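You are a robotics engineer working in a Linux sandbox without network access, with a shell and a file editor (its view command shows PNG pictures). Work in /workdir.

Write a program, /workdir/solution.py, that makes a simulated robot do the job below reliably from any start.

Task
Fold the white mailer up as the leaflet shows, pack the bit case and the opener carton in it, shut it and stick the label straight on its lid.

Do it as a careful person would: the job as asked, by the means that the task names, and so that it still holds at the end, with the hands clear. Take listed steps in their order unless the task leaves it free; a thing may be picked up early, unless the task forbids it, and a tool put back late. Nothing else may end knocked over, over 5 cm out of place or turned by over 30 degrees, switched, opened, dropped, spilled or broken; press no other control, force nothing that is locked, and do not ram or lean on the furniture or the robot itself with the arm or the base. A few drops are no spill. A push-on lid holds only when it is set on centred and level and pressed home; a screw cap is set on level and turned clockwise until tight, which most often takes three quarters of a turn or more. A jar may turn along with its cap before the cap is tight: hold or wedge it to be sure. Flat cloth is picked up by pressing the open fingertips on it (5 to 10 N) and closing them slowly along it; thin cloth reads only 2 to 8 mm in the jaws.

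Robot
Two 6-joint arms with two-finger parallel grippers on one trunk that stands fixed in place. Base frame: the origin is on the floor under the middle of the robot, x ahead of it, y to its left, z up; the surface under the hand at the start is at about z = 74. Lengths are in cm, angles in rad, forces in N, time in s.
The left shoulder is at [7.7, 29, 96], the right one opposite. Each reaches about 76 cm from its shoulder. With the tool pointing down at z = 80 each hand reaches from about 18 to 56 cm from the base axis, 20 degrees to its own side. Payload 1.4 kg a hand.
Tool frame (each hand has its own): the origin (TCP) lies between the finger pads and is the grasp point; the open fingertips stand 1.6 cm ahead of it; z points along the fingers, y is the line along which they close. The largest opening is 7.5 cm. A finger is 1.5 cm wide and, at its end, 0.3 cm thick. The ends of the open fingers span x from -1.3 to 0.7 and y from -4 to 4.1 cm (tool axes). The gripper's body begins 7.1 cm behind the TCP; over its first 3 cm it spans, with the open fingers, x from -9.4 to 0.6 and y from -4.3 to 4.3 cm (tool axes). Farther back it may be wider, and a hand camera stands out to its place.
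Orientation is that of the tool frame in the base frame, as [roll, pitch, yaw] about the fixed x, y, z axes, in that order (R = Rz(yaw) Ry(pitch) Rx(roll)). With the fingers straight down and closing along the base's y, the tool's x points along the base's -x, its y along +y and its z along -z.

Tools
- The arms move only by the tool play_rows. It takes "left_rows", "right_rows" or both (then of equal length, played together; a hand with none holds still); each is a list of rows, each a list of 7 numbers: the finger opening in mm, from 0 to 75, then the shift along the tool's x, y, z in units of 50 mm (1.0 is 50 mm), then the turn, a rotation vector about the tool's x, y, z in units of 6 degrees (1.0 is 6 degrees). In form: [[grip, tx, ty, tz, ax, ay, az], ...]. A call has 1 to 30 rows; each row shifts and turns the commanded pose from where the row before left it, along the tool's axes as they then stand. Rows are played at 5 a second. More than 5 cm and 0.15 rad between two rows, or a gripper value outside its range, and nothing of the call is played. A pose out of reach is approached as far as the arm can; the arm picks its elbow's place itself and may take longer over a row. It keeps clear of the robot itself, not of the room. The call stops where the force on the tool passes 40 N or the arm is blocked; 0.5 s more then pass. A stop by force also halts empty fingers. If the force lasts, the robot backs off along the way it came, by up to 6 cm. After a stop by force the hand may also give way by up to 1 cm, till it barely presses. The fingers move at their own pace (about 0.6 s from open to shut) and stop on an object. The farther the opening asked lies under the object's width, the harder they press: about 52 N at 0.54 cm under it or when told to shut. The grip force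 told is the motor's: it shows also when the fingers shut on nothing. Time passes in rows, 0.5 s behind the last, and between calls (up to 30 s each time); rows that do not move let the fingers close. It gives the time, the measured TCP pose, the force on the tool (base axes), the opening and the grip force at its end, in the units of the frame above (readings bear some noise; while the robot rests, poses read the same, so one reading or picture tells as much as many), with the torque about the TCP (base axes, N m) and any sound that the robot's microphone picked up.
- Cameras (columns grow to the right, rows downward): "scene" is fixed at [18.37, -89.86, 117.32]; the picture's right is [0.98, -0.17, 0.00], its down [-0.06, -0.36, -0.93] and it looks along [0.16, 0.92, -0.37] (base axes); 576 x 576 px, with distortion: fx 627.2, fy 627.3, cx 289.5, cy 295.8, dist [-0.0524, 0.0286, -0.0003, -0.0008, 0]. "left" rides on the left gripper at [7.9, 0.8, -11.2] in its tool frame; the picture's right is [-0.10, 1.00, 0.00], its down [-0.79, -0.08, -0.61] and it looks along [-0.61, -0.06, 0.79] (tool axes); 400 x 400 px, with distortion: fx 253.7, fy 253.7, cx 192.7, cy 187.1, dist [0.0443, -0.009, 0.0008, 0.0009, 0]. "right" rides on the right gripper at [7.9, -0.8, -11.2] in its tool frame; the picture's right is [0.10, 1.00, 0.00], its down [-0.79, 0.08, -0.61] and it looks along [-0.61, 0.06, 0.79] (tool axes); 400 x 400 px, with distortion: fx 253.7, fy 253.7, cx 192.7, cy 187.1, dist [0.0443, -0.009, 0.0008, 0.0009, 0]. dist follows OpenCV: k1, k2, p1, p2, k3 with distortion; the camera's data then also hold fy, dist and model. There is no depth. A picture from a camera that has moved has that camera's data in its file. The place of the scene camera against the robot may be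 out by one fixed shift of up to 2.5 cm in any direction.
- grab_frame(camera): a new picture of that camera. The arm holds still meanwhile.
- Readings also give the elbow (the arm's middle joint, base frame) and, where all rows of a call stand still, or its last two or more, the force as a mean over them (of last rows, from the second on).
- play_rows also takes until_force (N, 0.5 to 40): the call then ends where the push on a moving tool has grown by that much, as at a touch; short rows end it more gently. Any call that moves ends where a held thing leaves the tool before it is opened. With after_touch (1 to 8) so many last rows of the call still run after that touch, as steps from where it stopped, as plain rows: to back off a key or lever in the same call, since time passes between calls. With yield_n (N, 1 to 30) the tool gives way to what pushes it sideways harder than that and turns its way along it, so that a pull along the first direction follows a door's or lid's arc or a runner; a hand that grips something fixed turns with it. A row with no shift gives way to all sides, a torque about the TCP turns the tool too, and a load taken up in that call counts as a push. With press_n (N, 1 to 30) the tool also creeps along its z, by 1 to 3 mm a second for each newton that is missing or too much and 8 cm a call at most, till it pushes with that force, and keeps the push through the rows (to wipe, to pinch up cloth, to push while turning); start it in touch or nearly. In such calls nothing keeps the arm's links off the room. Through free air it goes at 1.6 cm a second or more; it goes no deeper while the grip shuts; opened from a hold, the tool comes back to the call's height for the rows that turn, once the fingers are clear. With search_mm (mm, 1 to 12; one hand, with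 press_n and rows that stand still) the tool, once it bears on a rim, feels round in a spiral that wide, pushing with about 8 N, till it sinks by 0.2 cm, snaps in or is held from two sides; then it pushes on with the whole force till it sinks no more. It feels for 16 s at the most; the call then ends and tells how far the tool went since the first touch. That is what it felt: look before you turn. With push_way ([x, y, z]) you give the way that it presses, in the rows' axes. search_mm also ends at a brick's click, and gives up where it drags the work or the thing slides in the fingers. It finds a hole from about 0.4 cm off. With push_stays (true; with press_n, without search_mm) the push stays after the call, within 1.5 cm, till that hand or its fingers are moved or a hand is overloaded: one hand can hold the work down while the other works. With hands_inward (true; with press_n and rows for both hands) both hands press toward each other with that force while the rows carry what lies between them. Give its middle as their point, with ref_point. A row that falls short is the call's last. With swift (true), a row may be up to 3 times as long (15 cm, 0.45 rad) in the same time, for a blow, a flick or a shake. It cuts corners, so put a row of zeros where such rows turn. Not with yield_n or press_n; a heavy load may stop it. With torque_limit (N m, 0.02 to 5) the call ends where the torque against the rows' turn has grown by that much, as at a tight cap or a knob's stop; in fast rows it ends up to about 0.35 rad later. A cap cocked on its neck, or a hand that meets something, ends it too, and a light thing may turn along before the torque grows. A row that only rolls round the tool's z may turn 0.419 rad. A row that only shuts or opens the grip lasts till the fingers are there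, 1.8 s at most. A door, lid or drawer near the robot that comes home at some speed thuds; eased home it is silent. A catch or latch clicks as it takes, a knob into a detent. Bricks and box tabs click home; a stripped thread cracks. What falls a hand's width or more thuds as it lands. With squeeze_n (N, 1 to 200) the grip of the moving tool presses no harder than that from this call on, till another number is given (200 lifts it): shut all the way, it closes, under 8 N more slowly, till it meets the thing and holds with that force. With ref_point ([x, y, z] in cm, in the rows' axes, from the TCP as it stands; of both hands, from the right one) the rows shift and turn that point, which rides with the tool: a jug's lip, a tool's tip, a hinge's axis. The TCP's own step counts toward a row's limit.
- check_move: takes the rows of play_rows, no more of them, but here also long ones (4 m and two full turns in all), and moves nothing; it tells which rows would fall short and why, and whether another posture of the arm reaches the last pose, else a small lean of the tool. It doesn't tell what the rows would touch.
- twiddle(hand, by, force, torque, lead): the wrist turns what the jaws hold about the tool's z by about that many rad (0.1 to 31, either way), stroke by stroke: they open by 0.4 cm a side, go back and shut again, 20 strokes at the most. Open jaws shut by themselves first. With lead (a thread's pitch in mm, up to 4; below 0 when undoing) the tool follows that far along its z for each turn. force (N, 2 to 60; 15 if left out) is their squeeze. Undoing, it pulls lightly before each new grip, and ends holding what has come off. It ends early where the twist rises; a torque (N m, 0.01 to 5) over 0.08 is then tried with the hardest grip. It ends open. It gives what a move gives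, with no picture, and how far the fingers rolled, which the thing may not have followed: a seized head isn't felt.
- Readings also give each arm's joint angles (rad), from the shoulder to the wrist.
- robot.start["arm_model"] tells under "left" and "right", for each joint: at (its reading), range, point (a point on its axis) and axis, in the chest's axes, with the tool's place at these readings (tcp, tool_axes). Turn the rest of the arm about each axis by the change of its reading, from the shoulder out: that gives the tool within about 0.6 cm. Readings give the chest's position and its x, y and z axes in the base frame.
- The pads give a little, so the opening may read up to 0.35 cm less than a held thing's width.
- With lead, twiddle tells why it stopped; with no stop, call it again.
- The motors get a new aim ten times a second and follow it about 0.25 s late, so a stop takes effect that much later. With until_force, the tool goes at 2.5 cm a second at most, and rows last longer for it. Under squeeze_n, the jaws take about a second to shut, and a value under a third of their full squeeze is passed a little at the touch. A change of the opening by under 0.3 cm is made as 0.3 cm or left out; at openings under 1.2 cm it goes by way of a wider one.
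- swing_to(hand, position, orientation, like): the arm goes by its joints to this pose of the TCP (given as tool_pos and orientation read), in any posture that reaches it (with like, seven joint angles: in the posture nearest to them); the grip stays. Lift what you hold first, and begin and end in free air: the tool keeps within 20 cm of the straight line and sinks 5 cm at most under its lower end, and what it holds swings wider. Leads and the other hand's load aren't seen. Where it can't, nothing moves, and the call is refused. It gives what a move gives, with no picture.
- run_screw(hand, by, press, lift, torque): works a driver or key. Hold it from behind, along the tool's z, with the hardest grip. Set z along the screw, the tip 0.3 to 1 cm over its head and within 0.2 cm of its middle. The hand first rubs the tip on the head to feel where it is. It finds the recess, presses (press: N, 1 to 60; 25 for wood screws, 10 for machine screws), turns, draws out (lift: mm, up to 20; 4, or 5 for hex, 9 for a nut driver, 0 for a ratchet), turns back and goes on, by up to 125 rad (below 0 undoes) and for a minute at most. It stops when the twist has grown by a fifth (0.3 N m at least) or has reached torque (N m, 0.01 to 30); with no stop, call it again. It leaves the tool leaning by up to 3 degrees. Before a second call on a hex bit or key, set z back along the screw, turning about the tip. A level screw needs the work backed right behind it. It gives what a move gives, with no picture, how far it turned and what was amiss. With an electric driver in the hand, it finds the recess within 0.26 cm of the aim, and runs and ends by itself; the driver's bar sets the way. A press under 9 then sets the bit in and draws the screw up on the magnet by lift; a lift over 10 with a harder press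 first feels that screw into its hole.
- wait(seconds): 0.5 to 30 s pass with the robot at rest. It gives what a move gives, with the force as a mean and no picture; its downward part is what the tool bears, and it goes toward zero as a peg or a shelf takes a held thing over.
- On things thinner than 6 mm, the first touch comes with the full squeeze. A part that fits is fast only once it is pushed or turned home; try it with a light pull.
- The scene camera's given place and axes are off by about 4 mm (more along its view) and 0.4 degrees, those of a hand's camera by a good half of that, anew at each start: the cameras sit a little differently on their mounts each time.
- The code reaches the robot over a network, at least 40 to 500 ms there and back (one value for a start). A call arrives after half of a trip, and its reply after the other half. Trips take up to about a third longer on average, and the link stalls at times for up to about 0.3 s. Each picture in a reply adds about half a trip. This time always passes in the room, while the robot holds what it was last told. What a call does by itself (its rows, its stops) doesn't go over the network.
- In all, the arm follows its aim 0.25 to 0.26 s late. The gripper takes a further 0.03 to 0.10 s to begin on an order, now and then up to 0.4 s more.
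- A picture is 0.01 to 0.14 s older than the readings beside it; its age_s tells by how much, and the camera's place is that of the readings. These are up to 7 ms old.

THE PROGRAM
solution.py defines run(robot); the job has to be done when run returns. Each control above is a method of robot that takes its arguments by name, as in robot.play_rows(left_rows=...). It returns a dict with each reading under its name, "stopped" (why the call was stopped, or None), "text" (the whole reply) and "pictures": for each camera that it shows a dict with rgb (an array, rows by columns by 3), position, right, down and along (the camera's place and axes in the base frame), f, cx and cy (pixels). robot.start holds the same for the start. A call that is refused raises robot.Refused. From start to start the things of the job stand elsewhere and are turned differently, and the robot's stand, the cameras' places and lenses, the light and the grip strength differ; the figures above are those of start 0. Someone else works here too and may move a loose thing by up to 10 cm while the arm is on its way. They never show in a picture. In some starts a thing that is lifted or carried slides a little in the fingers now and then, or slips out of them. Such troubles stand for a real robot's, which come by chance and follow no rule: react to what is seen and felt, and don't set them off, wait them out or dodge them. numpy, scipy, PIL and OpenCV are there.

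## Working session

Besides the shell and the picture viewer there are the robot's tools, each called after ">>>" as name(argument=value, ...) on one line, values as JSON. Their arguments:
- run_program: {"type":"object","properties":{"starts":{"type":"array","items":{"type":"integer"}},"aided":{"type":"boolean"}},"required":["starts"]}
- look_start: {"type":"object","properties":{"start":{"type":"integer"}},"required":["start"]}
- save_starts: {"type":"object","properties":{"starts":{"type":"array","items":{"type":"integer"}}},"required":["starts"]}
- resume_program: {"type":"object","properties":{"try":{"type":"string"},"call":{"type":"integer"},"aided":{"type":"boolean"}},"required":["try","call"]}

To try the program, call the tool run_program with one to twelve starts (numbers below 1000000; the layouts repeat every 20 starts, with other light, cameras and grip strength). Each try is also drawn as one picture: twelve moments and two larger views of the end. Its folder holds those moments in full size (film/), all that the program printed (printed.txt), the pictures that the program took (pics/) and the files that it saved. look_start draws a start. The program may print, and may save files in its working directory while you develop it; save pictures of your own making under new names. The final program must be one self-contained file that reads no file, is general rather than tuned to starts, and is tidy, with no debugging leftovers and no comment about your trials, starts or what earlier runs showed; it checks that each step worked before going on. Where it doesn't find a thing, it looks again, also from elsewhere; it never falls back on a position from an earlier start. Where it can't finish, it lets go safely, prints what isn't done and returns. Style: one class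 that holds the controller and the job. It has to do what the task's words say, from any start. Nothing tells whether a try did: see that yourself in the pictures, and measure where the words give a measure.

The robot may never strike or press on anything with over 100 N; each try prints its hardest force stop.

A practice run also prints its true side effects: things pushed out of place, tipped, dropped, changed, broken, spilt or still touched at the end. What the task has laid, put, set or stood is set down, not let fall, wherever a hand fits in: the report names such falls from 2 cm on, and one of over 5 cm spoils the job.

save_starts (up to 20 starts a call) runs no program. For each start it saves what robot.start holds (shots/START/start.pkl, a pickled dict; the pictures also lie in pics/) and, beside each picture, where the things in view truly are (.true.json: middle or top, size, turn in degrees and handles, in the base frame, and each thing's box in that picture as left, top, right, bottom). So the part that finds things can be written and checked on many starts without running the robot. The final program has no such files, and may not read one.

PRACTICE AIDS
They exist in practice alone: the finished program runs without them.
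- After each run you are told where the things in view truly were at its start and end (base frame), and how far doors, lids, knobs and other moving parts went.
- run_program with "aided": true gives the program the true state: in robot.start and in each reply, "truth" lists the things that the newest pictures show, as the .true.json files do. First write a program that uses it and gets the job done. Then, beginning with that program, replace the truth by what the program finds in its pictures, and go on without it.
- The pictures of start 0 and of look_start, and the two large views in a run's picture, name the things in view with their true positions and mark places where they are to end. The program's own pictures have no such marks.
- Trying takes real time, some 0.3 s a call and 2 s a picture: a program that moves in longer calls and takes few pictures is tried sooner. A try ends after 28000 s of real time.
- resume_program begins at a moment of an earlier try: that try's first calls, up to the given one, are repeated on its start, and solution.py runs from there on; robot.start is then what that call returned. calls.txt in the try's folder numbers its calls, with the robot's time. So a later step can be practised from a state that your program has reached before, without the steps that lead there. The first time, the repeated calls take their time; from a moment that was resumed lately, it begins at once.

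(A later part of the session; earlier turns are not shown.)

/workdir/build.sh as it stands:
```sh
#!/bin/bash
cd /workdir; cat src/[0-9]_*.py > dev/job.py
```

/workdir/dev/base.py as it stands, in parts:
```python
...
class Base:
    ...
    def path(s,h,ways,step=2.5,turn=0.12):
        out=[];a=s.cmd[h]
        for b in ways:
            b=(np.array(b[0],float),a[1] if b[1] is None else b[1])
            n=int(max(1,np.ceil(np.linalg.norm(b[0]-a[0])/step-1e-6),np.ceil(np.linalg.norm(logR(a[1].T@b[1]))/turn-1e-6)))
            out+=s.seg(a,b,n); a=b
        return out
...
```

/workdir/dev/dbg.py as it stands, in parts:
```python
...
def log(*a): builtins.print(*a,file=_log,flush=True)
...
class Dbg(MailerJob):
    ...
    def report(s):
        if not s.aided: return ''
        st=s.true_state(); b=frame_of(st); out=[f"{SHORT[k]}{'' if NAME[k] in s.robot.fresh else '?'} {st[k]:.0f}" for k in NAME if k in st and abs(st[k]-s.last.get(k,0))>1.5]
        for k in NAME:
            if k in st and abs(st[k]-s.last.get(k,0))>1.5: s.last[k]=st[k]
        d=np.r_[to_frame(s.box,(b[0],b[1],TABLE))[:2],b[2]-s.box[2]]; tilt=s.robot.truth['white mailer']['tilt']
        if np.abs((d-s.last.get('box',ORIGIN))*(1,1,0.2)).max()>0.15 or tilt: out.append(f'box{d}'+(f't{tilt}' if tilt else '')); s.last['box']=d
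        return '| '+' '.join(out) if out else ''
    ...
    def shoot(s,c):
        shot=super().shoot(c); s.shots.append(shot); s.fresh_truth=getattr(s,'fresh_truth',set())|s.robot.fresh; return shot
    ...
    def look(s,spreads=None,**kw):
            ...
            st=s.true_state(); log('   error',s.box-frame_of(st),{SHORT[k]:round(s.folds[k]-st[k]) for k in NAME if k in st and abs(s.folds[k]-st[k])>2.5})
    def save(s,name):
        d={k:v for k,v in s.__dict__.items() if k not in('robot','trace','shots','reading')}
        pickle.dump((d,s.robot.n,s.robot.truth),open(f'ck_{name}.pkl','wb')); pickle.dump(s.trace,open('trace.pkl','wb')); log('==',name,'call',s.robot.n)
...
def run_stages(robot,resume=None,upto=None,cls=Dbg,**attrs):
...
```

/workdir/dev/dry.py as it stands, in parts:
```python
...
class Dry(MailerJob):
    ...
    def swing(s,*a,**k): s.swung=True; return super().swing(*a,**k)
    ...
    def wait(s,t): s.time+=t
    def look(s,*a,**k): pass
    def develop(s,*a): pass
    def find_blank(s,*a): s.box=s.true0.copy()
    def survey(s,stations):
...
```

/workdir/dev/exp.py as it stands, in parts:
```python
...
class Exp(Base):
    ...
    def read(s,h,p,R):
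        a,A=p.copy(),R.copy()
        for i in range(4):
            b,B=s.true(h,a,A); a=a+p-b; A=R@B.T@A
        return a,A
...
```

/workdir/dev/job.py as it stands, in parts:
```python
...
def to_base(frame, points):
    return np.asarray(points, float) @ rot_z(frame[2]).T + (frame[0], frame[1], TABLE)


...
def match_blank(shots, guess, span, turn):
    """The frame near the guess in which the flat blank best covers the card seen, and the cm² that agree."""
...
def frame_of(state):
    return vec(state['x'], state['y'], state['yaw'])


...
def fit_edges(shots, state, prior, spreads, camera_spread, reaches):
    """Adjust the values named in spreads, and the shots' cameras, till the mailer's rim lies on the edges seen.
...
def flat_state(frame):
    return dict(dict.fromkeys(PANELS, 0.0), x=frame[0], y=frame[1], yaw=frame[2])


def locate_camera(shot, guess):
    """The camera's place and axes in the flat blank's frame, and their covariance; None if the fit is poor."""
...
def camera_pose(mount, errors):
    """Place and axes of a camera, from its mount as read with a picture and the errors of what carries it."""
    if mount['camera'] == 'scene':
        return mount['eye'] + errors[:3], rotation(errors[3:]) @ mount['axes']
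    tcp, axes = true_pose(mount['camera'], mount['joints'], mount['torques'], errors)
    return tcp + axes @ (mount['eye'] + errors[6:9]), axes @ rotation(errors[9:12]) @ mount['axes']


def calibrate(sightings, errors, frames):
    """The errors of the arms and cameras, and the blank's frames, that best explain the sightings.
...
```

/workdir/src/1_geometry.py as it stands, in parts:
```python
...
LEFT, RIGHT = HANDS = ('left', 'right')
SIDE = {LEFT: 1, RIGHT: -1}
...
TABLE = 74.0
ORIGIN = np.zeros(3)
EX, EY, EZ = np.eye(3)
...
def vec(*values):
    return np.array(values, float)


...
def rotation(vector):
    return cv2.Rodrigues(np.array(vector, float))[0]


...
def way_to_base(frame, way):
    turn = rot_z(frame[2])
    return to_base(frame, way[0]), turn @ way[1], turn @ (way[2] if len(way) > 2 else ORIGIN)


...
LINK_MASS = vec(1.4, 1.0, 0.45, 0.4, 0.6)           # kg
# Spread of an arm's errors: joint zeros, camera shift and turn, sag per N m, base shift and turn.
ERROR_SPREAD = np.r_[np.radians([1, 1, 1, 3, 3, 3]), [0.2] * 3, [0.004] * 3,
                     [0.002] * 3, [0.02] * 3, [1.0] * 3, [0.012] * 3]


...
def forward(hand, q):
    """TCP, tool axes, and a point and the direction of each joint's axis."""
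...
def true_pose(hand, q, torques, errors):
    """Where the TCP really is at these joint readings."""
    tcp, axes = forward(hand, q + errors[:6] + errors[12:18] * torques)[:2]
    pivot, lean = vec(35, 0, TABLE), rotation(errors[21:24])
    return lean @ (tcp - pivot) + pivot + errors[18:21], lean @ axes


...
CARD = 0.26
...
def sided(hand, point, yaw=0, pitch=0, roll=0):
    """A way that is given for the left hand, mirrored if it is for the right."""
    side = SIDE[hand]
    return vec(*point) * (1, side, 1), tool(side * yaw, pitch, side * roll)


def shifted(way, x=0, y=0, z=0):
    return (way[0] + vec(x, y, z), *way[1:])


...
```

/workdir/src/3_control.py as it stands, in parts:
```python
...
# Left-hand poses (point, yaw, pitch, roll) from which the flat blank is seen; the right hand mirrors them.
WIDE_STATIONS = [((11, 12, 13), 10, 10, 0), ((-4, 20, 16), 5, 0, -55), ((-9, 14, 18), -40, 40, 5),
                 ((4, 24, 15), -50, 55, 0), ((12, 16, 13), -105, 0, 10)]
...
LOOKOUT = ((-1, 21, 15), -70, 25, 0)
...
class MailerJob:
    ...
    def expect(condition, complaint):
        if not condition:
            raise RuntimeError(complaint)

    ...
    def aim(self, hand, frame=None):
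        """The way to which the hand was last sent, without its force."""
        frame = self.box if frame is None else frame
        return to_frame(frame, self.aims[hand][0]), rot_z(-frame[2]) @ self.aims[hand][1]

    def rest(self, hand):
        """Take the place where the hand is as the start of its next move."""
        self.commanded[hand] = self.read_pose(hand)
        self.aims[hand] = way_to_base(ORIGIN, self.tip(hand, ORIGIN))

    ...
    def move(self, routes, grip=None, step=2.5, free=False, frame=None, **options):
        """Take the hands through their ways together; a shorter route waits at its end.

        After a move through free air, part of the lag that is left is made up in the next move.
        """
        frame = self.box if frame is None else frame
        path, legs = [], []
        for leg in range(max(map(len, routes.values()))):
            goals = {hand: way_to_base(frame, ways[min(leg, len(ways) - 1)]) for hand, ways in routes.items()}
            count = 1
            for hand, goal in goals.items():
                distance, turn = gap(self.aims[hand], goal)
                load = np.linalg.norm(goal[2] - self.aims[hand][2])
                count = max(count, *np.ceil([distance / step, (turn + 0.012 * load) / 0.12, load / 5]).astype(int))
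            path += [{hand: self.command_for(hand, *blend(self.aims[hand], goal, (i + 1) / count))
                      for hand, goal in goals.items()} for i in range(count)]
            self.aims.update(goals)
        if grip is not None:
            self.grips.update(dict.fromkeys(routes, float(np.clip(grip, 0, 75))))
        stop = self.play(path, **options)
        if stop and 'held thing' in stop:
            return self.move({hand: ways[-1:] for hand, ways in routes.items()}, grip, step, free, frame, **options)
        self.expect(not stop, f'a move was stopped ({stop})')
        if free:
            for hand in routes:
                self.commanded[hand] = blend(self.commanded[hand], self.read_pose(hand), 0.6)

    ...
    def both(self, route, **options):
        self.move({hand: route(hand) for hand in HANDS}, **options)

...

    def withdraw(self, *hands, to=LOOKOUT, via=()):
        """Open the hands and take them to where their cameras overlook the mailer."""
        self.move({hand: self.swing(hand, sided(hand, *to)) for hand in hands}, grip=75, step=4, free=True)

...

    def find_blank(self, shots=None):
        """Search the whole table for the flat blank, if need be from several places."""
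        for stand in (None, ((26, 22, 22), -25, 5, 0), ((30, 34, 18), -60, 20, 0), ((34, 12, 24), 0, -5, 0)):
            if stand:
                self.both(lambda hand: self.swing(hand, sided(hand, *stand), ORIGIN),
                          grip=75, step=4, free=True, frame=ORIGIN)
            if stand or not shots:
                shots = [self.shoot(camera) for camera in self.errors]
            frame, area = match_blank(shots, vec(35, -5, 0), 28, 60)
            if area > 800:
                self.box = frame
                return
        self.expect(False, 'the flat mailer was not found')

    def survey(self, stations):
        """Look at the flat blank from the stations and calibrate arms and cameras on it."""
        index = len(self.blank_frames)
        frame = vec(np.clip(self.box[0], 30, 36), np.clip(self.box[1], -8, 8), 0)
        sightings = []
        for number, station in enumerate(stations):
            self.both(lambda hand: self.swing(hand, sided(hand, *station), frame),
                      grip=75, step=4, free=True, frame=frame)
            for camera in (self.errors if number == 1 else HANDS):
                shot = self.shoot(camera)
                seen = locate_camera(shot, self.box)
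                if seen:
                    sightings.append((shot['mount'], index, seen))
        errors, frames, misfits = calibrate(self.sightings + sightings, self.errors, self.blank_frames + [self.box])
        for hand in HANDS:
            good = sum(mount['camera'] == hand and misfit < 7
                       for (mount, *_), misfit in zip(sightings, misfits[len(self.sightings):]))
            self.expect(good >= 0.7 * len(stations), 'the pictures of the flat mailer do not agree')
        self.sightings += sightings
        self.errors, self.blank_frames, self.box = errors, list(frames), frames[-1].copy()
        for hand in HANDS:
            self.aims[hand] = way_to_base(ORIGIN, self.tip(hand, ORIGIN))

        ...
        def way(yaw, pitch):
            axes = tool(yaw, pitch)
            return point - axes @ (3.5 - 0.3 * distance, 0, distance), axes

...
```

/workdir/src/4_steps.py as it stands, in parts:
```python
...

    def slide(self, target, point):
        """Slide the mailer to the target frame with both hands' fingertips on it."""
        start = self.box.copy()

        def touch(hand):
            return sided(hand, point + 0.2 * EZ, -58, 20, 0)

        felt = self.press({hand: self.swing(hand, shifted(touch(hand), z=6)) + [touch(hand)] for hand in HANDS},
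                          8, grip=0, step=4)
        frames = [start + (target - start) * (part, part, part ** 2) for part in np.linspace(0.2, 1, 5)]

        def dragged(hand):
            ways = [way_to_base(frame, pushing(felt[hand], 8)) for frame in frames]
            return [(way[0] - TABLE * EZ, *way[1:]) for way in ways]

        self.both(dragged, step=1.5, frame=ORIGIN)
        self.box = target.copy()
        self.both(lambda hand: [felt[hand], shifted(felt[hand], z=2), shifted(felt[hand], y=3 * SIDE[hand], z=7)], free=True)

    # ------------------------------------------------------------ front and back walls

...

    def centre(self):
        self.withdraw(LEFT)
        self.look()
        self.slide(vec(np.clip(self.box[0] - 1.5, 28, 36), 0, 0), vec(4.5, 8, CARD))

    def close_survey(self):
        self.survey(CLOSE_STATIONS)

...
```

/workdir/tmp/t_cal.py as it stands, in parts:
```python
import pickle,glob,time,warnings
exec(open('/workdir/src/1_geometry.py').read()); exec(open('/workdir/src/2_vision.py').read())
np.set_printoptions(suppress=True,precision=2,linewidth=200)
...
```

```bash
cd /workdir; python3 - <<'E'
import re
def sub(f,a,b):
    s=open(f).read(); assert s.count(a)==1,(f,a,s.count(a)); open(f,'w').write(s.replace(a,b))
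g='src/1_geometry.py'
sub(g,'''# Spread of an arm's errors: joint zeros, camera shift and turn, sag per N m, base shift and turn.
ERROR_SPREAD = np.r_[np.radians([1, 1, 1, 3, 3, 3]), [0.2] * 3, [0.004] * 3,
                     [0.002] * 3, [0.02] * 3, [1.0] * 3, [0.012] * 3]
''','''JOINT_SAG = vec(0, 0.0007, 0.0006, 0.009, 0.014, 0.002)     # rad / N m, unseen by the motors
# The shift by which an arm makes up for the zero errors of its three wrist joints: fixed part, then per rad.
WRIST_TRIM = np.array([[0.5, 23, -4.6, -0.6], [-0.4, 0.6, -13.2, 4], [0.1, -3.4, 1.1, 0.6]])
# Spread of an arm's errors: joint zeros, camera shift and turn, sag per N m, base shift and turn.
ERROR_SPREAD = np.r_[np.radians([0.5, 0.5, 0.5, 3.5, 2, 2.5]), [0.2] * 3, [0.003] * 3,
                     [0.0005] * 3, [0.004] * 3, [0.35] * 3, [0.006] * 3]
''')
sub(g,'''    tcp, axes = forward(hand, q + errors[:6] + errors[12:18] * torques)[:2]
    pivot, lean = vec(35, 0, TABLE), rotation(errors[21:24])
    return lean @ (tcp - pivot) + pivot + errors[18:21], lean @ axes
''','''    tcp, axes, points, _ = forward(hand, q + errors[:6] + (JOINT_SAG + errors[12:18]) * torques)
    trim = WRIST_TRIM @ np.r_[1, errors[3:6]] * (1, SIDE[hand], 1)
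    stretch = (points[3] - points[1]) / 51.7
    tcp = tcp - stretch * 0.027 * trim[0] ** 2 / max(1 - stretch @ stretch, 0.05)    # the trim fails at full reach
    pivot, lean = vec(35, 0, TABLE), rotation(errors[21:24] + (0.0065 * SIDE[hand], -0.017, 0))
    return lean @ (tcp - pivot) + pivot + trim + errors[18:21], lean @ axes
''')
c='src/3_control.py'
sub(c,'''        sightings = []
        for number, station in enumerate(stations):
            self.both(lambda hand: self.swing(hand, sided(hand, *station), frame),
                      grip=75, step=4, free=True, frame=frame)
            for camera in (self.errors if number == 1 else HANDS):
                shot = self.shoot(camera)
                seen = locate_camera(shot, self.box)
                if seen:
                    sightings.append((shot['mount'], index, seen))
        errors, frames, misfits = calibrate(self.sightings + sightings, self.errors, self.blank_frames + [self.box])
''','''        shots = []
        for number, station in enumerate(stations):
            self.both(lambda hand: self.swing(hand, sided(hand, *station), frame),
                      grip=75, step=4, free=True, frame=frame)
            shots += [self.shoot(camera) for camera in (self.errors if number == 1 else HANDS)]
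        errors, frames = self.errors, self.blank_frames + [self.box]
        for _ in range(2):
            sightings = []
            for shot in shots:
                shot['eye'], shot['axes'] = camera_pose(shot['mount'], errors[shot['mount']['camera']])
                seen = locate_camera(shot, frames[-1])
                if seen:
                    sightings.append((shot['mount'], index, seen))
            errors, frames, misfits = calibrate(self.sightings + sightings, errors, frames)
''')
sub(c,'''((-9, 14, 18), -40, 40, 5),''','''((-4, 15, 17), -40, 40, 5),''')
sub(c,'''        path, legs = [], []
''','''        path = []
''')
sub(c,'''to=LOOKOUT, via=()):''','''to=LOOKOUT):''')
sub(c,'''        self.expect(not stop, f'a move was stopped ({stop})')
''','''        self.expect(not stop or (free and stop == 'out of reach'), f'a move was stopped ({stop})')
''')
sub(c,'''    def find_blank(self, shots=None):''','''    def look_flat(self):
        """Find the flat blank again near where it was."""
        self.withdraw(*HANDS)
        shots = [self.shoot(camera) for camera in self.errors]
        frame, area = match_blank(shots, self.box, 16, 24)
        if area > 800:
            self.box = frame
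        else:
            self.find_blank()
            shots = [self.shoot(camera) for camera in self.errors]
        state = flat_state(self.box)
        self.box = frame_of(fit_edges(shots, state, state, {'x': 2, 'y': 2, 'yaw': 4}, (0.15, 0.005), (8, 5, 3, 2))[0])

    def find_blank(self, shots=None):''')
s='src/4_steps.py'
t=open(s).read(); a=t.index('    def slide(self'); b=t.index('    # ------------------------------------------------------------ front and back')
t=t[:a]+'''    def slide(self, target):
        """Slide the flat blank towards the target frame, with the fingertips of both hands on its side flaps."""
        def touch(hand, z=0):
            return sided(hand, (3, 12.5, CARD + 0.3 + z), -45, 10, 0)

        def dragged(hand):
            frames = [start + (target - start) * (part, part, part ** 2) for part in np.linspace(0.2, 1.1, 5)]
            ways = [way_to_base(frame, touch(hand)) for frame in frames]
            return [(way[0] - TABLE * EZ, way[1]) for way in ways]

        start = self.box.copy()
        self.both(lambda hand: self.swing(hand, touch(hand, 6)) + [touch(hand, 1.2)], grip=0, step=4, free=True)
        self.both(lambda hand: [touch(hand)] * 6, press_n=3)
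        self.both(dragged, step=1.2, frame=ORIGIN, press_n=3)
        self.box = target.copy()
        for hand in HANDS:
            self.rest(hand)
        self.both(lambda hand: [shifted(self.aim(hand), z=z) for z in (2, 7)], free=True)

    def centre(self):
        """Bring the flat blank square in front of the robot."""
        for _ in range(5):
            self.look_flat()
            if 27 < self.box[0] < 38 and abs(self.box[1]) < 2.5 and abs(self.box[2]) < 5:
                return
            self.slide(vec(np.clip(self.box[0] - 1.5, 29, 35), 0, 0))
        self.expect(False, 'the flat mailer does not slide')

'''+t[b:]
a=t.index('    def centre(self):\n        self.withdraw(LEFT)'); b=t.index('    def close_survey')
t=t[:a]+t[b:]
open(s,'w').write(t)
d='dev/dry.py'
sub(d,'''    def look(s,*a,**k): pass
''','''    def look(s,*a,**k): pass
    def look_flat(s): s.withdraw(*HANDS)
''')
d='dev/dbg.py'
sub(d,'''    def save(s,name):''','''    def look_flat(s):
        super().look_flat(); s.shots=[]; log('FLAT',s.box,s.report())
    def save(s,name):''')
E
./build.sh; cd tmp; python3 ../dev/dry.py "range(20)" survey
```

```text
time 93 calls 41 {'prepare': 49, 'clear': 118, 'centre': 58, 'survey': 74}
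('prepare', 'reach') 6 7.6@5[l60:0/8j4] 7.7@8[r60:0/8j4] 7.8@15[l60:0/8j4] 8.2@4[l60:0/8j4] 9.0@14[r60:0/8j4]
('centre', 'reach') 1 1.8@19[r55:13/14j4]
('centre', 'plate') 2 -0.8@1[r1040:0/11] -0.8@14[r1039:5/6]
('centre', 'feeder') 1 1.4@8[r1039:5/6]
```

```bash
cd /workdir; python3 - <<'E'
s='src/4_steps.py'
t=open(s).read(); a=t.index('        def touch(hand, z=0):'); b=t.index('        self.box = target.copy()\n        for hand in HANDS:')
t=t[:a]+'''        def touch(hand, part=0, z=0):
            point, axes = sided(hand, (3.5, 12, CARD + 0.3 + z), -60, 8, 0)
            return to_base(self.box + (target - self.box) * (part, part, part ** 2), point) - TABLE * EZ, axes

        self.both(lambda hand: self.swing(hand, touch(hand, z=6), ORIGIN) + [touch(hand, z=1.2)],
                  grip=0, step=4, free=True, frame=ORIGIN)
        self.both(lambda hand: [touch(hand)] * 6, frame=ORIGIN, press_n=3)
        self.both(lambda hand: [touch(hand, part) for part in np.linspace(0.2, 1.05, 5)],
                  step=1.2, frame=ORIGIN, press_n=3)
'''+t[b:]
open(s,'w').write(t)
E
./build.sh; cd tmp; python3 ../dev/dry.py "range(20)" survey
cat > /workdir/solution.py <<'E'
import sys; sys.path.insert(0,'/workdir/dev')
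from dbg import run_stages
def run(robot): run_stages(robot,upto='back')
E
```

```text
time 92 calls 41 {'prepare': 49, 'clear': 118, 'centre': 53, 'survey': 74}
('prepare', 'reach') 6 7.6@5[l60:0/8j4] 7.7@8[r60:0/8j4] 7.8@15[l60:0/8j4] 8.2@4[l60:0/8j4] 9.0@14[r60:0/8j4]
('centre', 'reach') 1 1.8@19[r55:13/14j4]
```

>>> run_program(starts=[1,12,19,8], aided=true)

```text
start 1: the program ran to its end; ended at 63 s after 54 calls; force stops 0; side effects: none; picture: runs/099_start1/film.png
truly, at the start (base frame, cm): white mailer middle [26.0, -4.1, 74.1], turned -115.0 degrees; bit case middle [33.3, 34.1, 74.9], turned 139.0 degrees; white mailer inside top [26.4, -4.3, 74.3], turned -115.0 degrees; opener carton middle [43.6, 26.9, 74.9], turned 86.0 degrees; label middle [39.2, -40.0, 81.5], turned -74.0 degrees; white mailer left wall top middle [32.9, 10.3, 74.1], turned to 0.0 degrees (shut 90.0, open 0.0); white mailer left inner wall middle [34.4, 13.4, 74.1], turned to 0.0 degrees (shut 90.0, open 0.0); white mailer left outer wall middle [31.4, 7.2, 74.1], turned to -0.0 degrees (shut 90.0, open 0.0); white mailer left front ear middle [23.3, 9.8, 74.1], turned to -0.0 degrees (shut 90.0, open 0.0); white mailer left back ear middle [38.5, 2.5, 74.1], turned to 0.0 degrees (shut 90.0, open 0.0); white mailer right back ear middle [28.7, -18.0, 74.1], turned to 0.0 degrees (shut 90.0, open 0.0); white mailer back wall middle [33.8, -7.8, 74.1], turned to -0.0 degrees (shut 90.0, open 0.0); white mailer right lid wing middle [36.8, -20.9, 74.1], turned to 0.0 degrees (shut 90.0, open 0.0); white mailer right outer wall middle [20.7, -15.4, 74.1], turned to -0.0 degrees (shut 90.0, open 0.0); white mailer right wall top middle [19.2, -18.5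, 74.1], turned to 0.0 degrees (shut 90.0, open 0.0); white mailer lid middle [41.3, -11.4, 74.1], turned to -0.0 degrees (shut 90.0, open 0.0)
truly, at the end (base frame, cm): white mailer middle [26.0, -4.1, 74.1], turned -115.0 degrees; bit case middle [41.0, 43.1, 74.9], turned 179.0 degrees; white mailer inside top [26.4, -4.3, 74.3], turned -115.0 degrees; opener carton middle [43.6, 26.9, 74.9], turned 86.0 degrees; label middle [39.2, -40.0, 81.5], turned -74.0 degrees; white mailer right lid wing middle [36.8, -20.9, 74.1], turned to 0.0 degrees (shut 90.0, open 0.0); white mailer lid middle [41.3, -11.4, 74.1], turned to -0.0 degrees (shut 90.0, open 0.0); white mailer tuck flap middle [48.6, -14.8, 74.1], turned to -0.0 degrees (shut 90.0, open 0.0); white mailer left inner wall middle [34.4, 13.4, 74.1], turned to 0.0 degrees (shut 90.0, open 0.0); white mailer right back ear middle [28.7, -18.0, 74.1], turned to 0.0 degrees (shut 90.0, open 0.0); white mailer back wall middle [33.8, -7.8, 74.1], turned to -0.0 degrees (shut 90.0, open 0.0); white mailer left wall top middle [32.9, 10.3, 74.1], turned to 0.0 degrees (shut 90.0, open 0.0); label feeder middle [43.3, -38.8, 77.7], turned -74.0 degrees; white mailer left lid wing middle [45.9, -1.9, 74.1], turned to 0.0 degrees (shut 90.0, open 0.0); white mailer left outer wall middle [31.4, 7.2, 74.1], turned to -0.0 degrees (shut 90.0, open 0.0); white mailer right outer wall middle [20.7, -15.4, 74.1], turned to -0.0 degrees (shut 90.0, open 0.0)
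truly, parts that move: white mailer left wall top turns from 90 (shut) to 0 (open) degrees: 0 at the start, 0 to 0 on the way, 0 at the end; white mailer left inner wall turns from 90 (shut) to 0 (open) degrees: 0 at the start, 0 to 0 on the way, 0 at the end; white mailer left outer wall turns from 90 (shut) to 0 (open) degrees: -0 at the start, -0 to -0 on the way, -0 at the end; white mailer left front ear turns from 90 (shut) to 0 (open) degrees: -0 at the start, -0 to -0 on the way, -0 at the end; white mailer left back ear turns from 90 (shut) to 0 (open) degrees: 0 at the start, 0 to 0 on the way, 0 at the end; white mailer right back ear turns from 90 (shut) to 0 (open) degrees: 0 at the start, 0 to 0 on the way, 0 at the end; white mailer back wall turns from 90 (shut) to 0 (open) degrees: -0 at the start, -0 to -0 on the way, -0 at the end; white mailer right lid wing turns from 90 (shut) to 0 (open) degrees: 0 at the start, 0 to 0 on the way, 0 at the end
FAILED clear the opener carton does not stay where it is seen

start 12: the program ran to its end; ended at 208 s after 129 calls; force stops 0; side effects: swap box flap is still touched; picture: runs/099_start12/film.png
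truly, at the start (base frame, cm): white mailer middle [38.8, 7.4, 74.1], turned -66.0 degrees; bit case middle [44.0, 38.2, 74.9], turned -105.0 degrees; white mailer inside top [39.2, 7.6, 74.3], turned -66.0 degrees; opener carton middle [55.4, 41.9, 74.9], turned 43.0 degrees; label middle [48.9, -24.9, 81.5], turned -109.0 degrees; white mailer front wall middle [31.1, 3.9, 74.1], turned to 0.0 degrees (shut 90.0, open 0.0); white mailer right front ear middle [35.9, -6.4, 74.1], turned to -0.0 degrees (shut 90.0, open 0.0); white mailer left front ear middle [26.5, 14.3, 74.1], turned to -0.0 degrees (shut 90.0, open 0.0); white mailer right outer wall middle [44.0, -4.0, 74.1], turned to -0.0 degrees (shut 90.0, open 0.0); white mailer right wall top middle [45.4, -7.2, 74.1], turned to 0.0 degrees (shut 90.0, open 0.0); white mailer right inner wall middle [46.8, -10.3, 74.1], turned to 0.0 degrees (shut 90.0, open 0.0); white mailer left outer wall middle [33.7, 18.8, 74.1], turned to -0.0 degrees (shut 90.0, open 0.0); white mailer back wall middle [46.7, 10.9, 74.1], turned to -0.0 degrees (shut 90.0, open 0.0); white mailer right back ear middle [51.2, 0.5, 74.1], turned to 0.0 degrees (shut 90.0, open 0.0); white mailer left wall top middle [32.3, 22.0, 74.1], turned to 0.0 degrees (shut 90.0, open 0.0); white mailer left inner wall middle [30.8, 25.1, 74.1], turned to 0.0 degrees (shut 90.0, open 0.0)
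truly, at the end (base frame, cm): white mailer middle [36.7, 0.9, 74.1], turned -85.0 degrees; bit case middle [44.0, 38.2, 74.9], turned -105.0 degrees; white mailer inside top [37.1, 1.0, 74.3], turned -85.0 degrees; opener carton middle [55.4, 41.9, 74.9], turned 43.0 degrees; label middle [48.9, -24.9, 81.5], turned -109.0 degrees; white mailer left lid wing middle [42.6, 11.9, 85.4], turned to 10.0 degrees (shut 90.0, open 0.0); white mailer lid middle [43.8, 1.5, 85.2], turned to -28.6 degrees (shut 90.0, open 0.0); white mailer tuck flap middle [47.3, 1.8, 92.4], turned to -1.3 degrees (shut 90.0, open 0.0); white mailer left back ear middle [42.5, 12.2, 77.3], turned to -41.5 degrees (shut 90.0, open 0.0); white mailer back wall middle [41.9, 1.3, 77.3], turned to 93.8 degrees (shut 90.0, open 0.0); white mailer right lid wing middle [44.7, -9.0, 85.2], turned to 0.0 degrees (shut 90.0, open 0.0); white mailer left outer wall middle [35.6, 13.4, 74.2], turned to 0.2 degrees (shut 90.0, open 0.0); white mailer right inner wall middle [38.3, -18.4, 74.2], turned to -0.0 degrees (shut 90.0, open 0.0); white mailer left wall top middle [35.4, 16.8, 74.2], turned to 0.0 degrees (shut 90.0, open 0.0); white mailer right wall top middle [38.0, -15.0, 74.2], turned to 0.1 degrees (shut 90.0, open 0.0); white mailer left inner wall middle [35.1, 20.3, 74.2], turned to -0.0 degrees (shut 90.0, open 0.0)
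truly, parts that move: white mailer front wall turns from 90 (shut) to 0 (open) degrees: 0 at the start, 0 to 0 on the way, 0 at the end; white mailer right front ear turns from 90 (shut) to 0 (open) degrees: -0 at the start, -0 to -0 on the way, 0 at the end; white mailer left front ear turns from 90 (shut) to 0 (open) degrees: -0 at the start, -0 to 2 on the way, 1.2 at the end; white mailer right outer wall turns from 90 (shut) to 0 (open) degrees: -0 at the start, -0.3 to 0.3 on the way, 0.2 at the end; white mailer right wall top turns from 90 (shut) to 0 (open) degrees: 0 at the start, 0 to 0.1 on the way, 0.1 at the end; white mailer right inner wall turns from 90 (shut) to 0 (open) degrees: 0 at the start, 0 to 0 on the way, -0 at the end; white mailer left outer wall turns from 90 (shut) to 0 (open) degrees: -0 at the start, -0 to 2.2 on the way, 0.2 at the end; white mailer back wall turns from 90 (shut) to 0 (open) degrees: -0 at the start, -0 to 162.1 on the way, 93.8 at the end

start 19: the program ran to its end; ended at 200 s after 135 calls; force stops 0; side effects: swap box flap is still touched; picture: runs/099_start19/film.png
truly, at the start (base frame, cm): white mailer middle [40.9, -11.5, 74.1], turned -59.0 degrees; bit case middle [45.6, 32.1, 74.9], turned 14.0 degrees; white mailer inside top [41.2, -11.3, 74.3], turned -59.0 degrees; opener carton middle [52.5, 23.3, 74.9], turned -169.0 degrees; label middle [50.0, -42.5, 81.5], turned -65.0 degrees; white mailer left inner wall middle [30.8, 5.1, 74.1], turned to 0.0 degrees (shut 90.0, open 0.0); white mailer left wall top middle [32.6, 2.2, 74.1], turned to 0.0 degrees (shut 90.0, open 0.0); white mailer left outer wall middle [34.4, -0.8, 74.1], turned to -0.0 degrees (shut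 90.0, open 0.0); white mailer front wall middle [33.6, -15.9, 74.1], turned to 0.0 degrees (shut 90.0, open 0.0); white mailer left back ear middle [42.2, 2.6, 74.1], turned to 0.0 degrees (shut 90.0, open 0.0); white mailer left front ear middle [27.8, -6.1, 74.1], turned to -0.0 degrees (shut 90.0, open 0.0); white mailer left lid wing middle [49.9, 6.3, 74.1], turned to 0.0 degrees (shut 90.0, open 0.0); white mailer right front ear middle [39.6, -25.6, 74.1], turned to -0.0 degrees (shut 90.0, open 0.0); white mailer right outer wall middle [47.4, -22.2, 74.1], turned to -0.0 degrees (shut 90.0, open 0.0); white mailer back wall middle [48.2, -7.0, 74.1], turned to -0.0 degrees (shut 90.0, open 0.0); white mailer right wall top middle [49.2, -25.1, 74.1], turned to 0.0 degrees (shut 90.0, open 0.0)
truly, at the end (base frame, cm): white mailer middle [37.9, 0.8, 74.1], turned -85.0 degrees; bit case middle [41.1, 35.1, 74.9], turned 1.0 degrees; white mailer inside top [38.3, 0.8, 74.3], turned -85.0 degrees; opener carton middle [54.7, 43.4, 74.9], turned -179.0 degrees; label middle [50.0, -42.5, 81.5], turned -65.0 degrees; white mailer left lid wing middle [44.0, 11.8, 85.3], turned to 8.1 degrees (shut 90.0, open 0.0); white mailer lid middle [45.2, 1.4, 85.2], turned to -29.4 degrees (shut 90.0, open 0.0); white mailer left back ear middle [43.8, 12.1, 77.3], turned to -41.6 degrees (shut 90.0, open 0.0); white mailer tuck flap middle [48.7, 1.7, 92.4], turned to 0.0 degrees (shut 90.0, open 0.0); white mailer back wall middle [43.1, 1.2, 77.3], turned to 93.6 degrees (shut 90.0, open 0.0); white mailer right lid wing middle [46.1, -9.1, 85.2], turned to 0.0 degrees (shut 90.0, open 0.0); white mailer left outer wall middle [36.9, 13.2, 74.2], turned to 0.0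 degrees (shut 90.0, open 0.0); white mailer right inner wall middle [39.6, -18.6, 74.2], turned to 0.0 degrees (shut 90.0, open 0.0); white mailer left wall top middle [36.6, 16.7, 74.2], turned to 0.1 degrees (shut 90.0, open 0.0); white mailer right wall top middle [39.3, -15.1, 74.2], turned to 0.1 degrees (shut 90.0, open 0.0); white mailer left inner wall middle [36.3, 20.1, 74.2], turned to -0.0 degrees (shut 90.0, open 0.0)
truly, parts that move: white mailer left inner wall turns from 90 (shut) to 0 (open) degrees: 0 at the start, 0 to 0 on the way, -0 at the end; white mailer left wall top turns from 90 (shut) to 0 (open) degrees: 0 at the start, 0 to 0.1 on the way, 0.1 at the end; white mailer left outer wall turns from 90 (shut) to 0 (open) degrees: -0 at the start, -0 to 1.7 on the way, 0 at the end; white mailer front wall turns from 90 (shut) to 0 (open) degrees: 0 at the start, 0 to 0.2 on the way, 0.2 at the end; white mailer left back ear turns from 90 (shut) to 0 (open) degrees: 0 at the start, -78 to 0 on the way, -41.6 at the end; white mailer left front ear turns from 90 (shut) to 0 (open) degrees: -0 at the start, -0 to 1.6 on the way, 1.2 at the end; white mailer left lid wing turns from 90 (shut) to 0 (open) degrees: 0 at the start, 0 to 36.5 on the way, 8.1 at the end; white mailer right front ear turns from 90 (shut) to 0 (open) degrees: -0 at the start, -0 to -0 on the way, 0 at the end

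start 8: the program ran to its end; ended at 210 s after 114 calls; force stops 0; side effects: swap box front is still touched; picture: runs/099_start8/film.png
truly, at the start (base frame, cm): white mailer middle [32.5, -19.2, 74.1], turned -97.0 degrees; bit case middle [27.9, 25.7, 74.9], turned 101.0 degrees; white mailer inside top [32.9, -19.3, 74.3], turned -97.0 degrees; opener carton middle [44.0, 16.5, 74.9], turned -174.0 degrees; label middle [36.6, -44.3, 81.5], turned -97.0 degrees; white mailer left front ear middle [25.5, -6.9, 74.1], turned to -0.0 degrees (shut 90.0, open 0.0); white mailer left inner wall middle [34.8, 0.0, 74.1], turned to 0.0 degrees (shut 90.0, open 0.0); white mailer left wall top middle [34.4, -3.4, 74.1], turned to 0.0 degrees (shut 90.0, open 0.0); white mailer left outer wall middle [34.0, -6.8, 74.1], turned to -0.0 degrees (shut 90.0, open 0.0); white mailer left back ear middle [42.2, -8.9, 74.1], turned to 0.0 degrees (shut 90.0, open 0.0); white mailer front wall middle [24.1, -18.2, 74.1], turned to 0.0 degrees (shut 90.0, open 0.0); white mailer right front ear middle [22.8, -29.5, 74.1], turned to -0.0 degrees (shut 90.0, open 0.0); white mailer back wall middle [41.0, -20.2, 74.1], turned to -0.0 degrees (shut 90.0, open 0.0); white mailer right outer wall middle [31.0, -31.6, 74.1], turned to -0.0 degrees (shut 90.0, open 0.0); white mailer right wall top middle [30.6, -35.1, 74.1], turned to 0.0 degrees (shut 90.0, open 0.0); white mailer right back ear middle [39.5, -31.5, 74.1], turned to 0.0 degrees (shut 90.0, open 0.0)
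truly, at the end (base frame, cm): white mailer middle [31.8, -2.9, 74.2], turned -100.0 degrees; bit case middle [40.8, 35.0, 74.9], turned 180.0 degrees; white mailer inside top [32.2, -2.9, 74.3], turned -100.0 degrees; opener carton middle [54.5, 43.3, 74.9], turned 180.0 degrees; label middle [36.6, -44.3, 81.5], turned -97.0 degrees; white mailer right outer wall middle [29.6, -15.2, 74.2], turned to 0.0 degrees (shut 90.0, open 0.0); white mailer right front ear middle [21.5, -12.6, 74.2], turned to 0.0 degrees (shut 90.0, open 0.0); white mailer front wall middle [23.4, -1.4, 74.1], turned to 0.0 degrees (shut 90.0, open 0.0); white mailer right wall top middle [29.0, -18.6, 74.2], turned to 0.0 degrees (shut 90.0, open 0.0); white mailer right back ear middle [38.1, -15.5, 74.2], turned to 0.0 degrees (shut 90.0, open 0.0); white mailer back wall middle [40.2, -4.3, 74.2], turned to -0.0 degrees (shut 90.0, open 0.0); white mailer right inner wall middle [28.4, -22.0, 74.2], turned to -0.0 degrees (shut 90.0, open 0.0); white mailer left outer wall middle [33.9, 9.5, 74.2], turned to -0.0 degrees (shut 90.0, open 0.0); white mailer left back ear middle [42.0, 6.9, 74.2], turned to 0.0 degrees (shut 90.0, open 0.0); white mailer left wall top middle [34.5, 12.9, 74.2], turned to 0.1 degrees (shut 90.0, open 0.0); white mailer left front ear middle [25.5, 9.8, 74.2], turned to 0.0 degrees (shut 90.0, open 0.0)
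truly, parts that move: white mailer left front ear turns from 90 (shut) to 0 (open) degrees: -0 at the start, -0 to -0 on the way, 0 at the end; white mailer left inner wall turns from 90 (shut) to 0 (open) degrees: 0 at the start, 0 to 0.2 on the way, 0.1 at the end; white mailer left wall top turns from 90 (shut) to 0 (open) degrees: 0 at the start, -0.2 to 0.1 on the way, 0.1 at the end; white mailer left outer wall turns from 90 (shut) to 0 (open) degrees: -0 at the start, -0 to -0 on the way, -0 at the end; white mailer left back ear turns from 90 (shut) to 0 (open) degrees: 0 at the start, 0 to 0 on the way, 0 at the end; white mailer front wall turns from 90 (shut) to 0 (open) degrees: 0 at the start, 0 to 0 on the way, 0 at the end; white mailer right front ear turns from 90 (shut) to 0 (open) degrees: -0 at the start, -0 to -0 on the way, 0 at the end; white mailer back wall turns from 90 (shut) to 0 (open) degrees: -0 at the start, -0 to -0 on the way, -0 at the end
FAILED lid the left hand missed the lid
```

```bash
cd /workdir/runs; cut -c1-230 099_start8/log.txt | sed -n '/== centre/,$p' | grep -v '^[0-9]* \[[0-9]*\] survey'; echo; cut -c1-200 099_start1/log.txt | tail -32
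```

```text
== centre call 48
49 [93] look_flat:898 L[-1.1 21. 15.1] e[-0.1 -0. 0.1] F[4 -2 1] o7.51 R[-0.8 -21.1 15. ] e[0.2 -0.1 0. ] F[2 -1 0] o7.51 
FLAT [ 32.5 -19.2  -7. ] 
53 [97] slide:1033 L[3.4 11.9 2.1] e[-0.1 -0.1 0.4] F[2 -1 0] o0.0 R[3.4 -11.9 2. ] e[-0.1 0.1 0.2] F[0 0 2] o0.0 
54 [100] slide:1035 L[3.4 12. 0.1] e[-0.1 -0. -0.5] F[4 -3 6] o0.0 R[3.5 -11.9 0.3] e[-0. 0.1 -0.3] F[-3 0 6] o0.0 
55 [104] slide:1036 L[0.1 29.7 0.3] e[2.3 -2.5 -0.3] F[3 -7 10] o0.0 R[1.2 8.3 0.2] e[0.2 -0.1 -0.4] F[-2 -3 4] o0.0 | box[-2.5 13.4  0.6]
56 [106] slide:1041 L[3.7 12.2 6.5] e[-1.6 1.9 -0.8] F[0 0 -1] o0.0 R[3.7 -11.1 6.9] e[-0. 0. -0.3] F[0 0 -2] o0.0 | box[ 0.6 -5.4 -6.4]
57 [108] look_flat:898 L[-1.3 21.4 15.3] e[-0.3 0.4 0.3] F[2 0 1] o7.51 R[-0.8 -20.9 15. ] e[0.2 0.1 0. ] F[3 1 0] o7.48 
FLAT [31.6 -5.5 -6.5] | box[0.  0.  0.1]
61 [113] slide:1033 L[3.1 12.2 1.9] e[-0.4 0.2 0.1] F[1 0 1] o0.0 R[3.2 -11.9 1.9] e[-0.3 0.1 0.1] F[0 0 3] o0.0 
62 [115] slide:1035 L[3.3 12.1 0.2] e[-0.2 0.1 -0.3] F[-1 1 5] o0.0 R[3.4 -11.9 0.2] e[-0.1 0.1 -0.4] F[0 -1 5] o0.0 
63 [118] slide:1036 L[1.5 16.2 0.3] e[1.7 -1.6 -0.2] F[3 -4 6] o0.0 R[2.9 -6.1 0.2] e[0.1 -0.2 -0.3] F[-2 -2 2] o0.0 | box[-0.8  2.9  1.7]
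64 [120] slide:1041 L[3.4 11.8 6.7] e[-1.4 1.3 -0.6] F[0 0 -2] o0.0 R[3.6 -11.9 6.9] e[-0.1 0. -0.3] F[1 0 -3] o0.0 | box[ 0.9 -2.3 -4.6]
65 [122] look_flat:898 L[-1.1 21.2 15.3] e[-0.1 0.2 0.3] F[3 0 2] o7.51 R[-0.8 -20.8 15. ] e[0.2 0.2 0. ] F[3 0 1] o7.45 
FLAT [30.9 -2.4 -4.7] | box[0.1 0.  0.2]
== survey call 68
misfits ['l', 'r', 'l', 'r', 's', 'l', 'r', 'l', 'r', 'l', 'r', 'l', 'r', 'l', 'r', 's', 'l', 'r', 'l', 'r', 'l', 'r', 'l', 'r', 'l', 'l', 'r'] [2.  4.5 2.4 1.4 0.9 1.2 2.4 1.2 2.  0.6 2.4 2.1 1.  1.2 1.7 0.9 2.5 3.6 3.3 3.9 1.7 2
misfits ['l', 'r', 'l', 'r', 's', 'l', 'r', 'l', 'r', 'l', 'r', 'l', 'r', 'l', 'r', 's', 'l', 'r', 'l', 'r', 'l', 'r', 'l', 'r', 'l', 'l', 'r'] [2.  4.5 2.3 1.4 0.9 1.2 2.4 1.2 1.9 0.6 2.4 2.  1.  1.2 1.7 0.8 2.5 3.6 3.2 4.  1.7 2
anchor (array([30.9, -2.4, -4.4]), array([31. , -2.4, -4.6]))
left [ 0.1 -0.2  0.1 -3.2  0.9 -4.3] [ 0.5 -0.5 -0.2 -0.6  1.1  0.2  0.   0.6 -0.1 -0.1  0.1  0.  -0.3  0.3  0.4 -1.   1.2 -0.1]
right [ 0.1 -0.1  0.4 -0.3  2.8 -1. ] [ 0.6 -0.7  0.5  0.1 -2.   0.1  0.   0.4 -0.3 -0.1  0.1 -0.   0.3 -0.5  0.1  0.9  0.4  0.5]
== wing call 93
94 [166] lift_wing:1062 L[18.3 11.9 1.9] e[-0.1 -0.1 0.2] F[-3 0 1] o4.51 
95 [169] lift_wing:1064 R[15.2 2. 2.3] e[-0.3 0. 0.2] F[-4 -3 2] o0.0 
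96 [170] lift_wing:1064 R[15.4 2. 0.4] e[-0.1 0. 0.2] F[-4 -2 5] o0.0 
97 [172] lift_wing:1064 R[15.4 1.9 -0. ] e[-0.1 -0.1 -0.4] F[-2 -4 18] o0.0 
98 [174] lift_wing:1065 L[18.2 12. 0.3] e[-0.2 0. 0.5] F[-2 1 15] o4.48 
99 [176] lift_wing:1067 L[18.2 11.1 0.3] e[-0.2 1.2 -0.1] F[-2 4 4] o4.54 
100 [180] lift_wing:1068 L[18.4 8.8 3.8] e[-0. 0.3 -0.5] F[0 0 -3] o4.51 
101 [181] lift_wing:1070 L[18.3 12.6 5.5] e[-0.2 0. -0.3] F[5 -2 -1] o4.51 
102 [183] lift_wing:1071 R[13.8 2.1 5.5] e[0.3 0.1 -0.1] F[4 1 -2] o0.0 
== lid call 102
103 [187] raise_lid:1079 L[16. 13.9 4.9] e[-0.1 0.2 -0.1] F[1 0 1] o7.51 
104 [190] raise_lid:1082 R[-3.2 -5. 2.2] e[-0.2 0. 0. ] F[0 -1 2] o5.05 
105 [192] raise_lid:1082 R[-3. -4.8 0.5] e[0. 0.2 0.3] F[-2 -4 12] o5.05 | box[0.2 0.3 0.4]
106 [194] raise_lid:1082 R[-3. -5.1 0.3] e[-0. -0.1 -0.2] F[-1 0 10] o5.05 
107 [197] raise_lid:1083 L[17.2 9.1 3.8] e[-0.3 0.1 -0. ] F[-4 3 2] o7.51 | box[ 0.8 -0.3 -5.4]
108 [204] raise_lid:1084 L[0.2 6.6 12. ] e[-0.2 0.1 -0.1] F[3 0 0] o7.51 
109 [205] raise_lid:1086 L[1.5 6.5 12.2] e[-0.1 0. -0.1] F[-3 0 1] o5.0 
110 [206] raise_lid:1086 L[2.8 6.6 12.4] e[-0.1 0.1 -0. ] F[-4 0 0] o2.51 
111 [208] raise_lid:1086 L[3.9 6.7 12.4] e[-0.1 0.2 -0.2] F[-3 0 0] o0.0 
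Traceback (most recent call last):
  File "/workdir/dev/dbg.py", line 113, in run_stages
    j.stage=name; j.save(name); f()
                                ~^^
  File "/workdir/dev/job.py", line 1087, in raise_lid
    self.expect(self.holds(LEFT), 'the left hand missed the lid')
    ~~~~~~~~~~~^^^^^^^^^^^^^^^^^^^^^^^^^^^^^^^^^^^^^^^^^^^^^^^^^^
  File "/workdir/dev/job.py", line 712, in expect
    raise RuntimeError(complaint)
RuntimeError: the left hand missed the lid


30 [36] pick:996 L[-9.9 37.1 0.8] e[0. -0. 0.1] F[0 0 1] o4.77 
31 [38] clear_table:1022 L[-9.9 37.1 3.6] e[0.1 -0. -0.1] F[0 1 -3] o4.77 
32 [40] clear_table:1023 L[-7. 48.7 3.8] e[0. 0. 0.1] F[-3 -4 0] o4.77 
33 [41] set_down:1002 L[-7. 48.6 0.8] e[-0. -0. 0.3] F[-3 -3 6] o4.77 
34 [42] set_down:1004 L[-7. 48.7 0.8] e[0.1 0. 0.3] F[0 0 2] o5.78 
35 [43] set_down:1005 L[-7. 48.7 9.9] e[0. 0.1 -0.1] F[0 0 -1] o5.78 
36 [46] find:968 L[3.3 34.5 12.1] e[0. -0.1 0.2] F[4 0 0] o7.47 
found opener carton [43.7 26.6 86.2] error [-0.28, -0.36] 0.7 pictures 1
38 [49] pick:992 L[2.4 35.1 6. ] e[-0.2 -0. -0. ] F[4 2 -1] o7.47 
40 [51] find:968 L[3.4 34.6 12.1] e[0.1 0. 0.1] F[-3 0 0] o7.47 
found opener carton [43.6 26.6 86.2] error [-0.37, -0.36] 0.7 pictures 1
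42 [53] pick:992 L[2.3 35.1 5.9] e[-0.2 0. -0.1] F[5 1 -1] o7.47 
44 [56] find:968 L[3.3 34.6 12. ] e[0.1 0. 0. ] F[-7 -1 -1] o7.47 
found opener carton [43.6 26.7 85.9] error [-0.37, -0.35] 0.5 pictures 1
46 [58] pick:992 L[2.4 35.1 5.9] e[-0.1 -0. -0.1] F[5 2 -1] o7.47 
48 [60] find:968 L[3.3 34.6 12.2] e[0. 0.1 0.2] F[-6 -1 -1] o7.47 
found opener carton [43.6 26.6 86.4] error [-0.36, -0.36] 1.0 pictures 1
50 [63] pick:992 L[2.4 35.1 5.8] e[-0.1 -0. -0.2] F[5 2 0] o7.47 
Traceback (most recent call last):
  File "/workdir/dev/dbg.py", line 113, in run_stages
    j.stage=name; j.save(name); f()
                                ~^^
  File "/workdir/dev/job.py", line 1021, in clear_table
    axes, site = self.pick(name, site)
                 ~~~~~~~~~^^^^^^^^^^^^
  File "/workdir/dev/job.py", line 998, in pick
    self.expect(False, f'the {name} does not stay where it is seen')
    ~~~~~~~~~~~^^^^^^^^^^^^^^^^^^^^^^^^^^^^^^^^^^^^^^^^^^^^^^^^^^^^^
  File "/workdir/dev/job.py", line 712, in expect
    raise RuntimeError(complaint)
RuntimeError: the opener carton does not stay where it is seen
```

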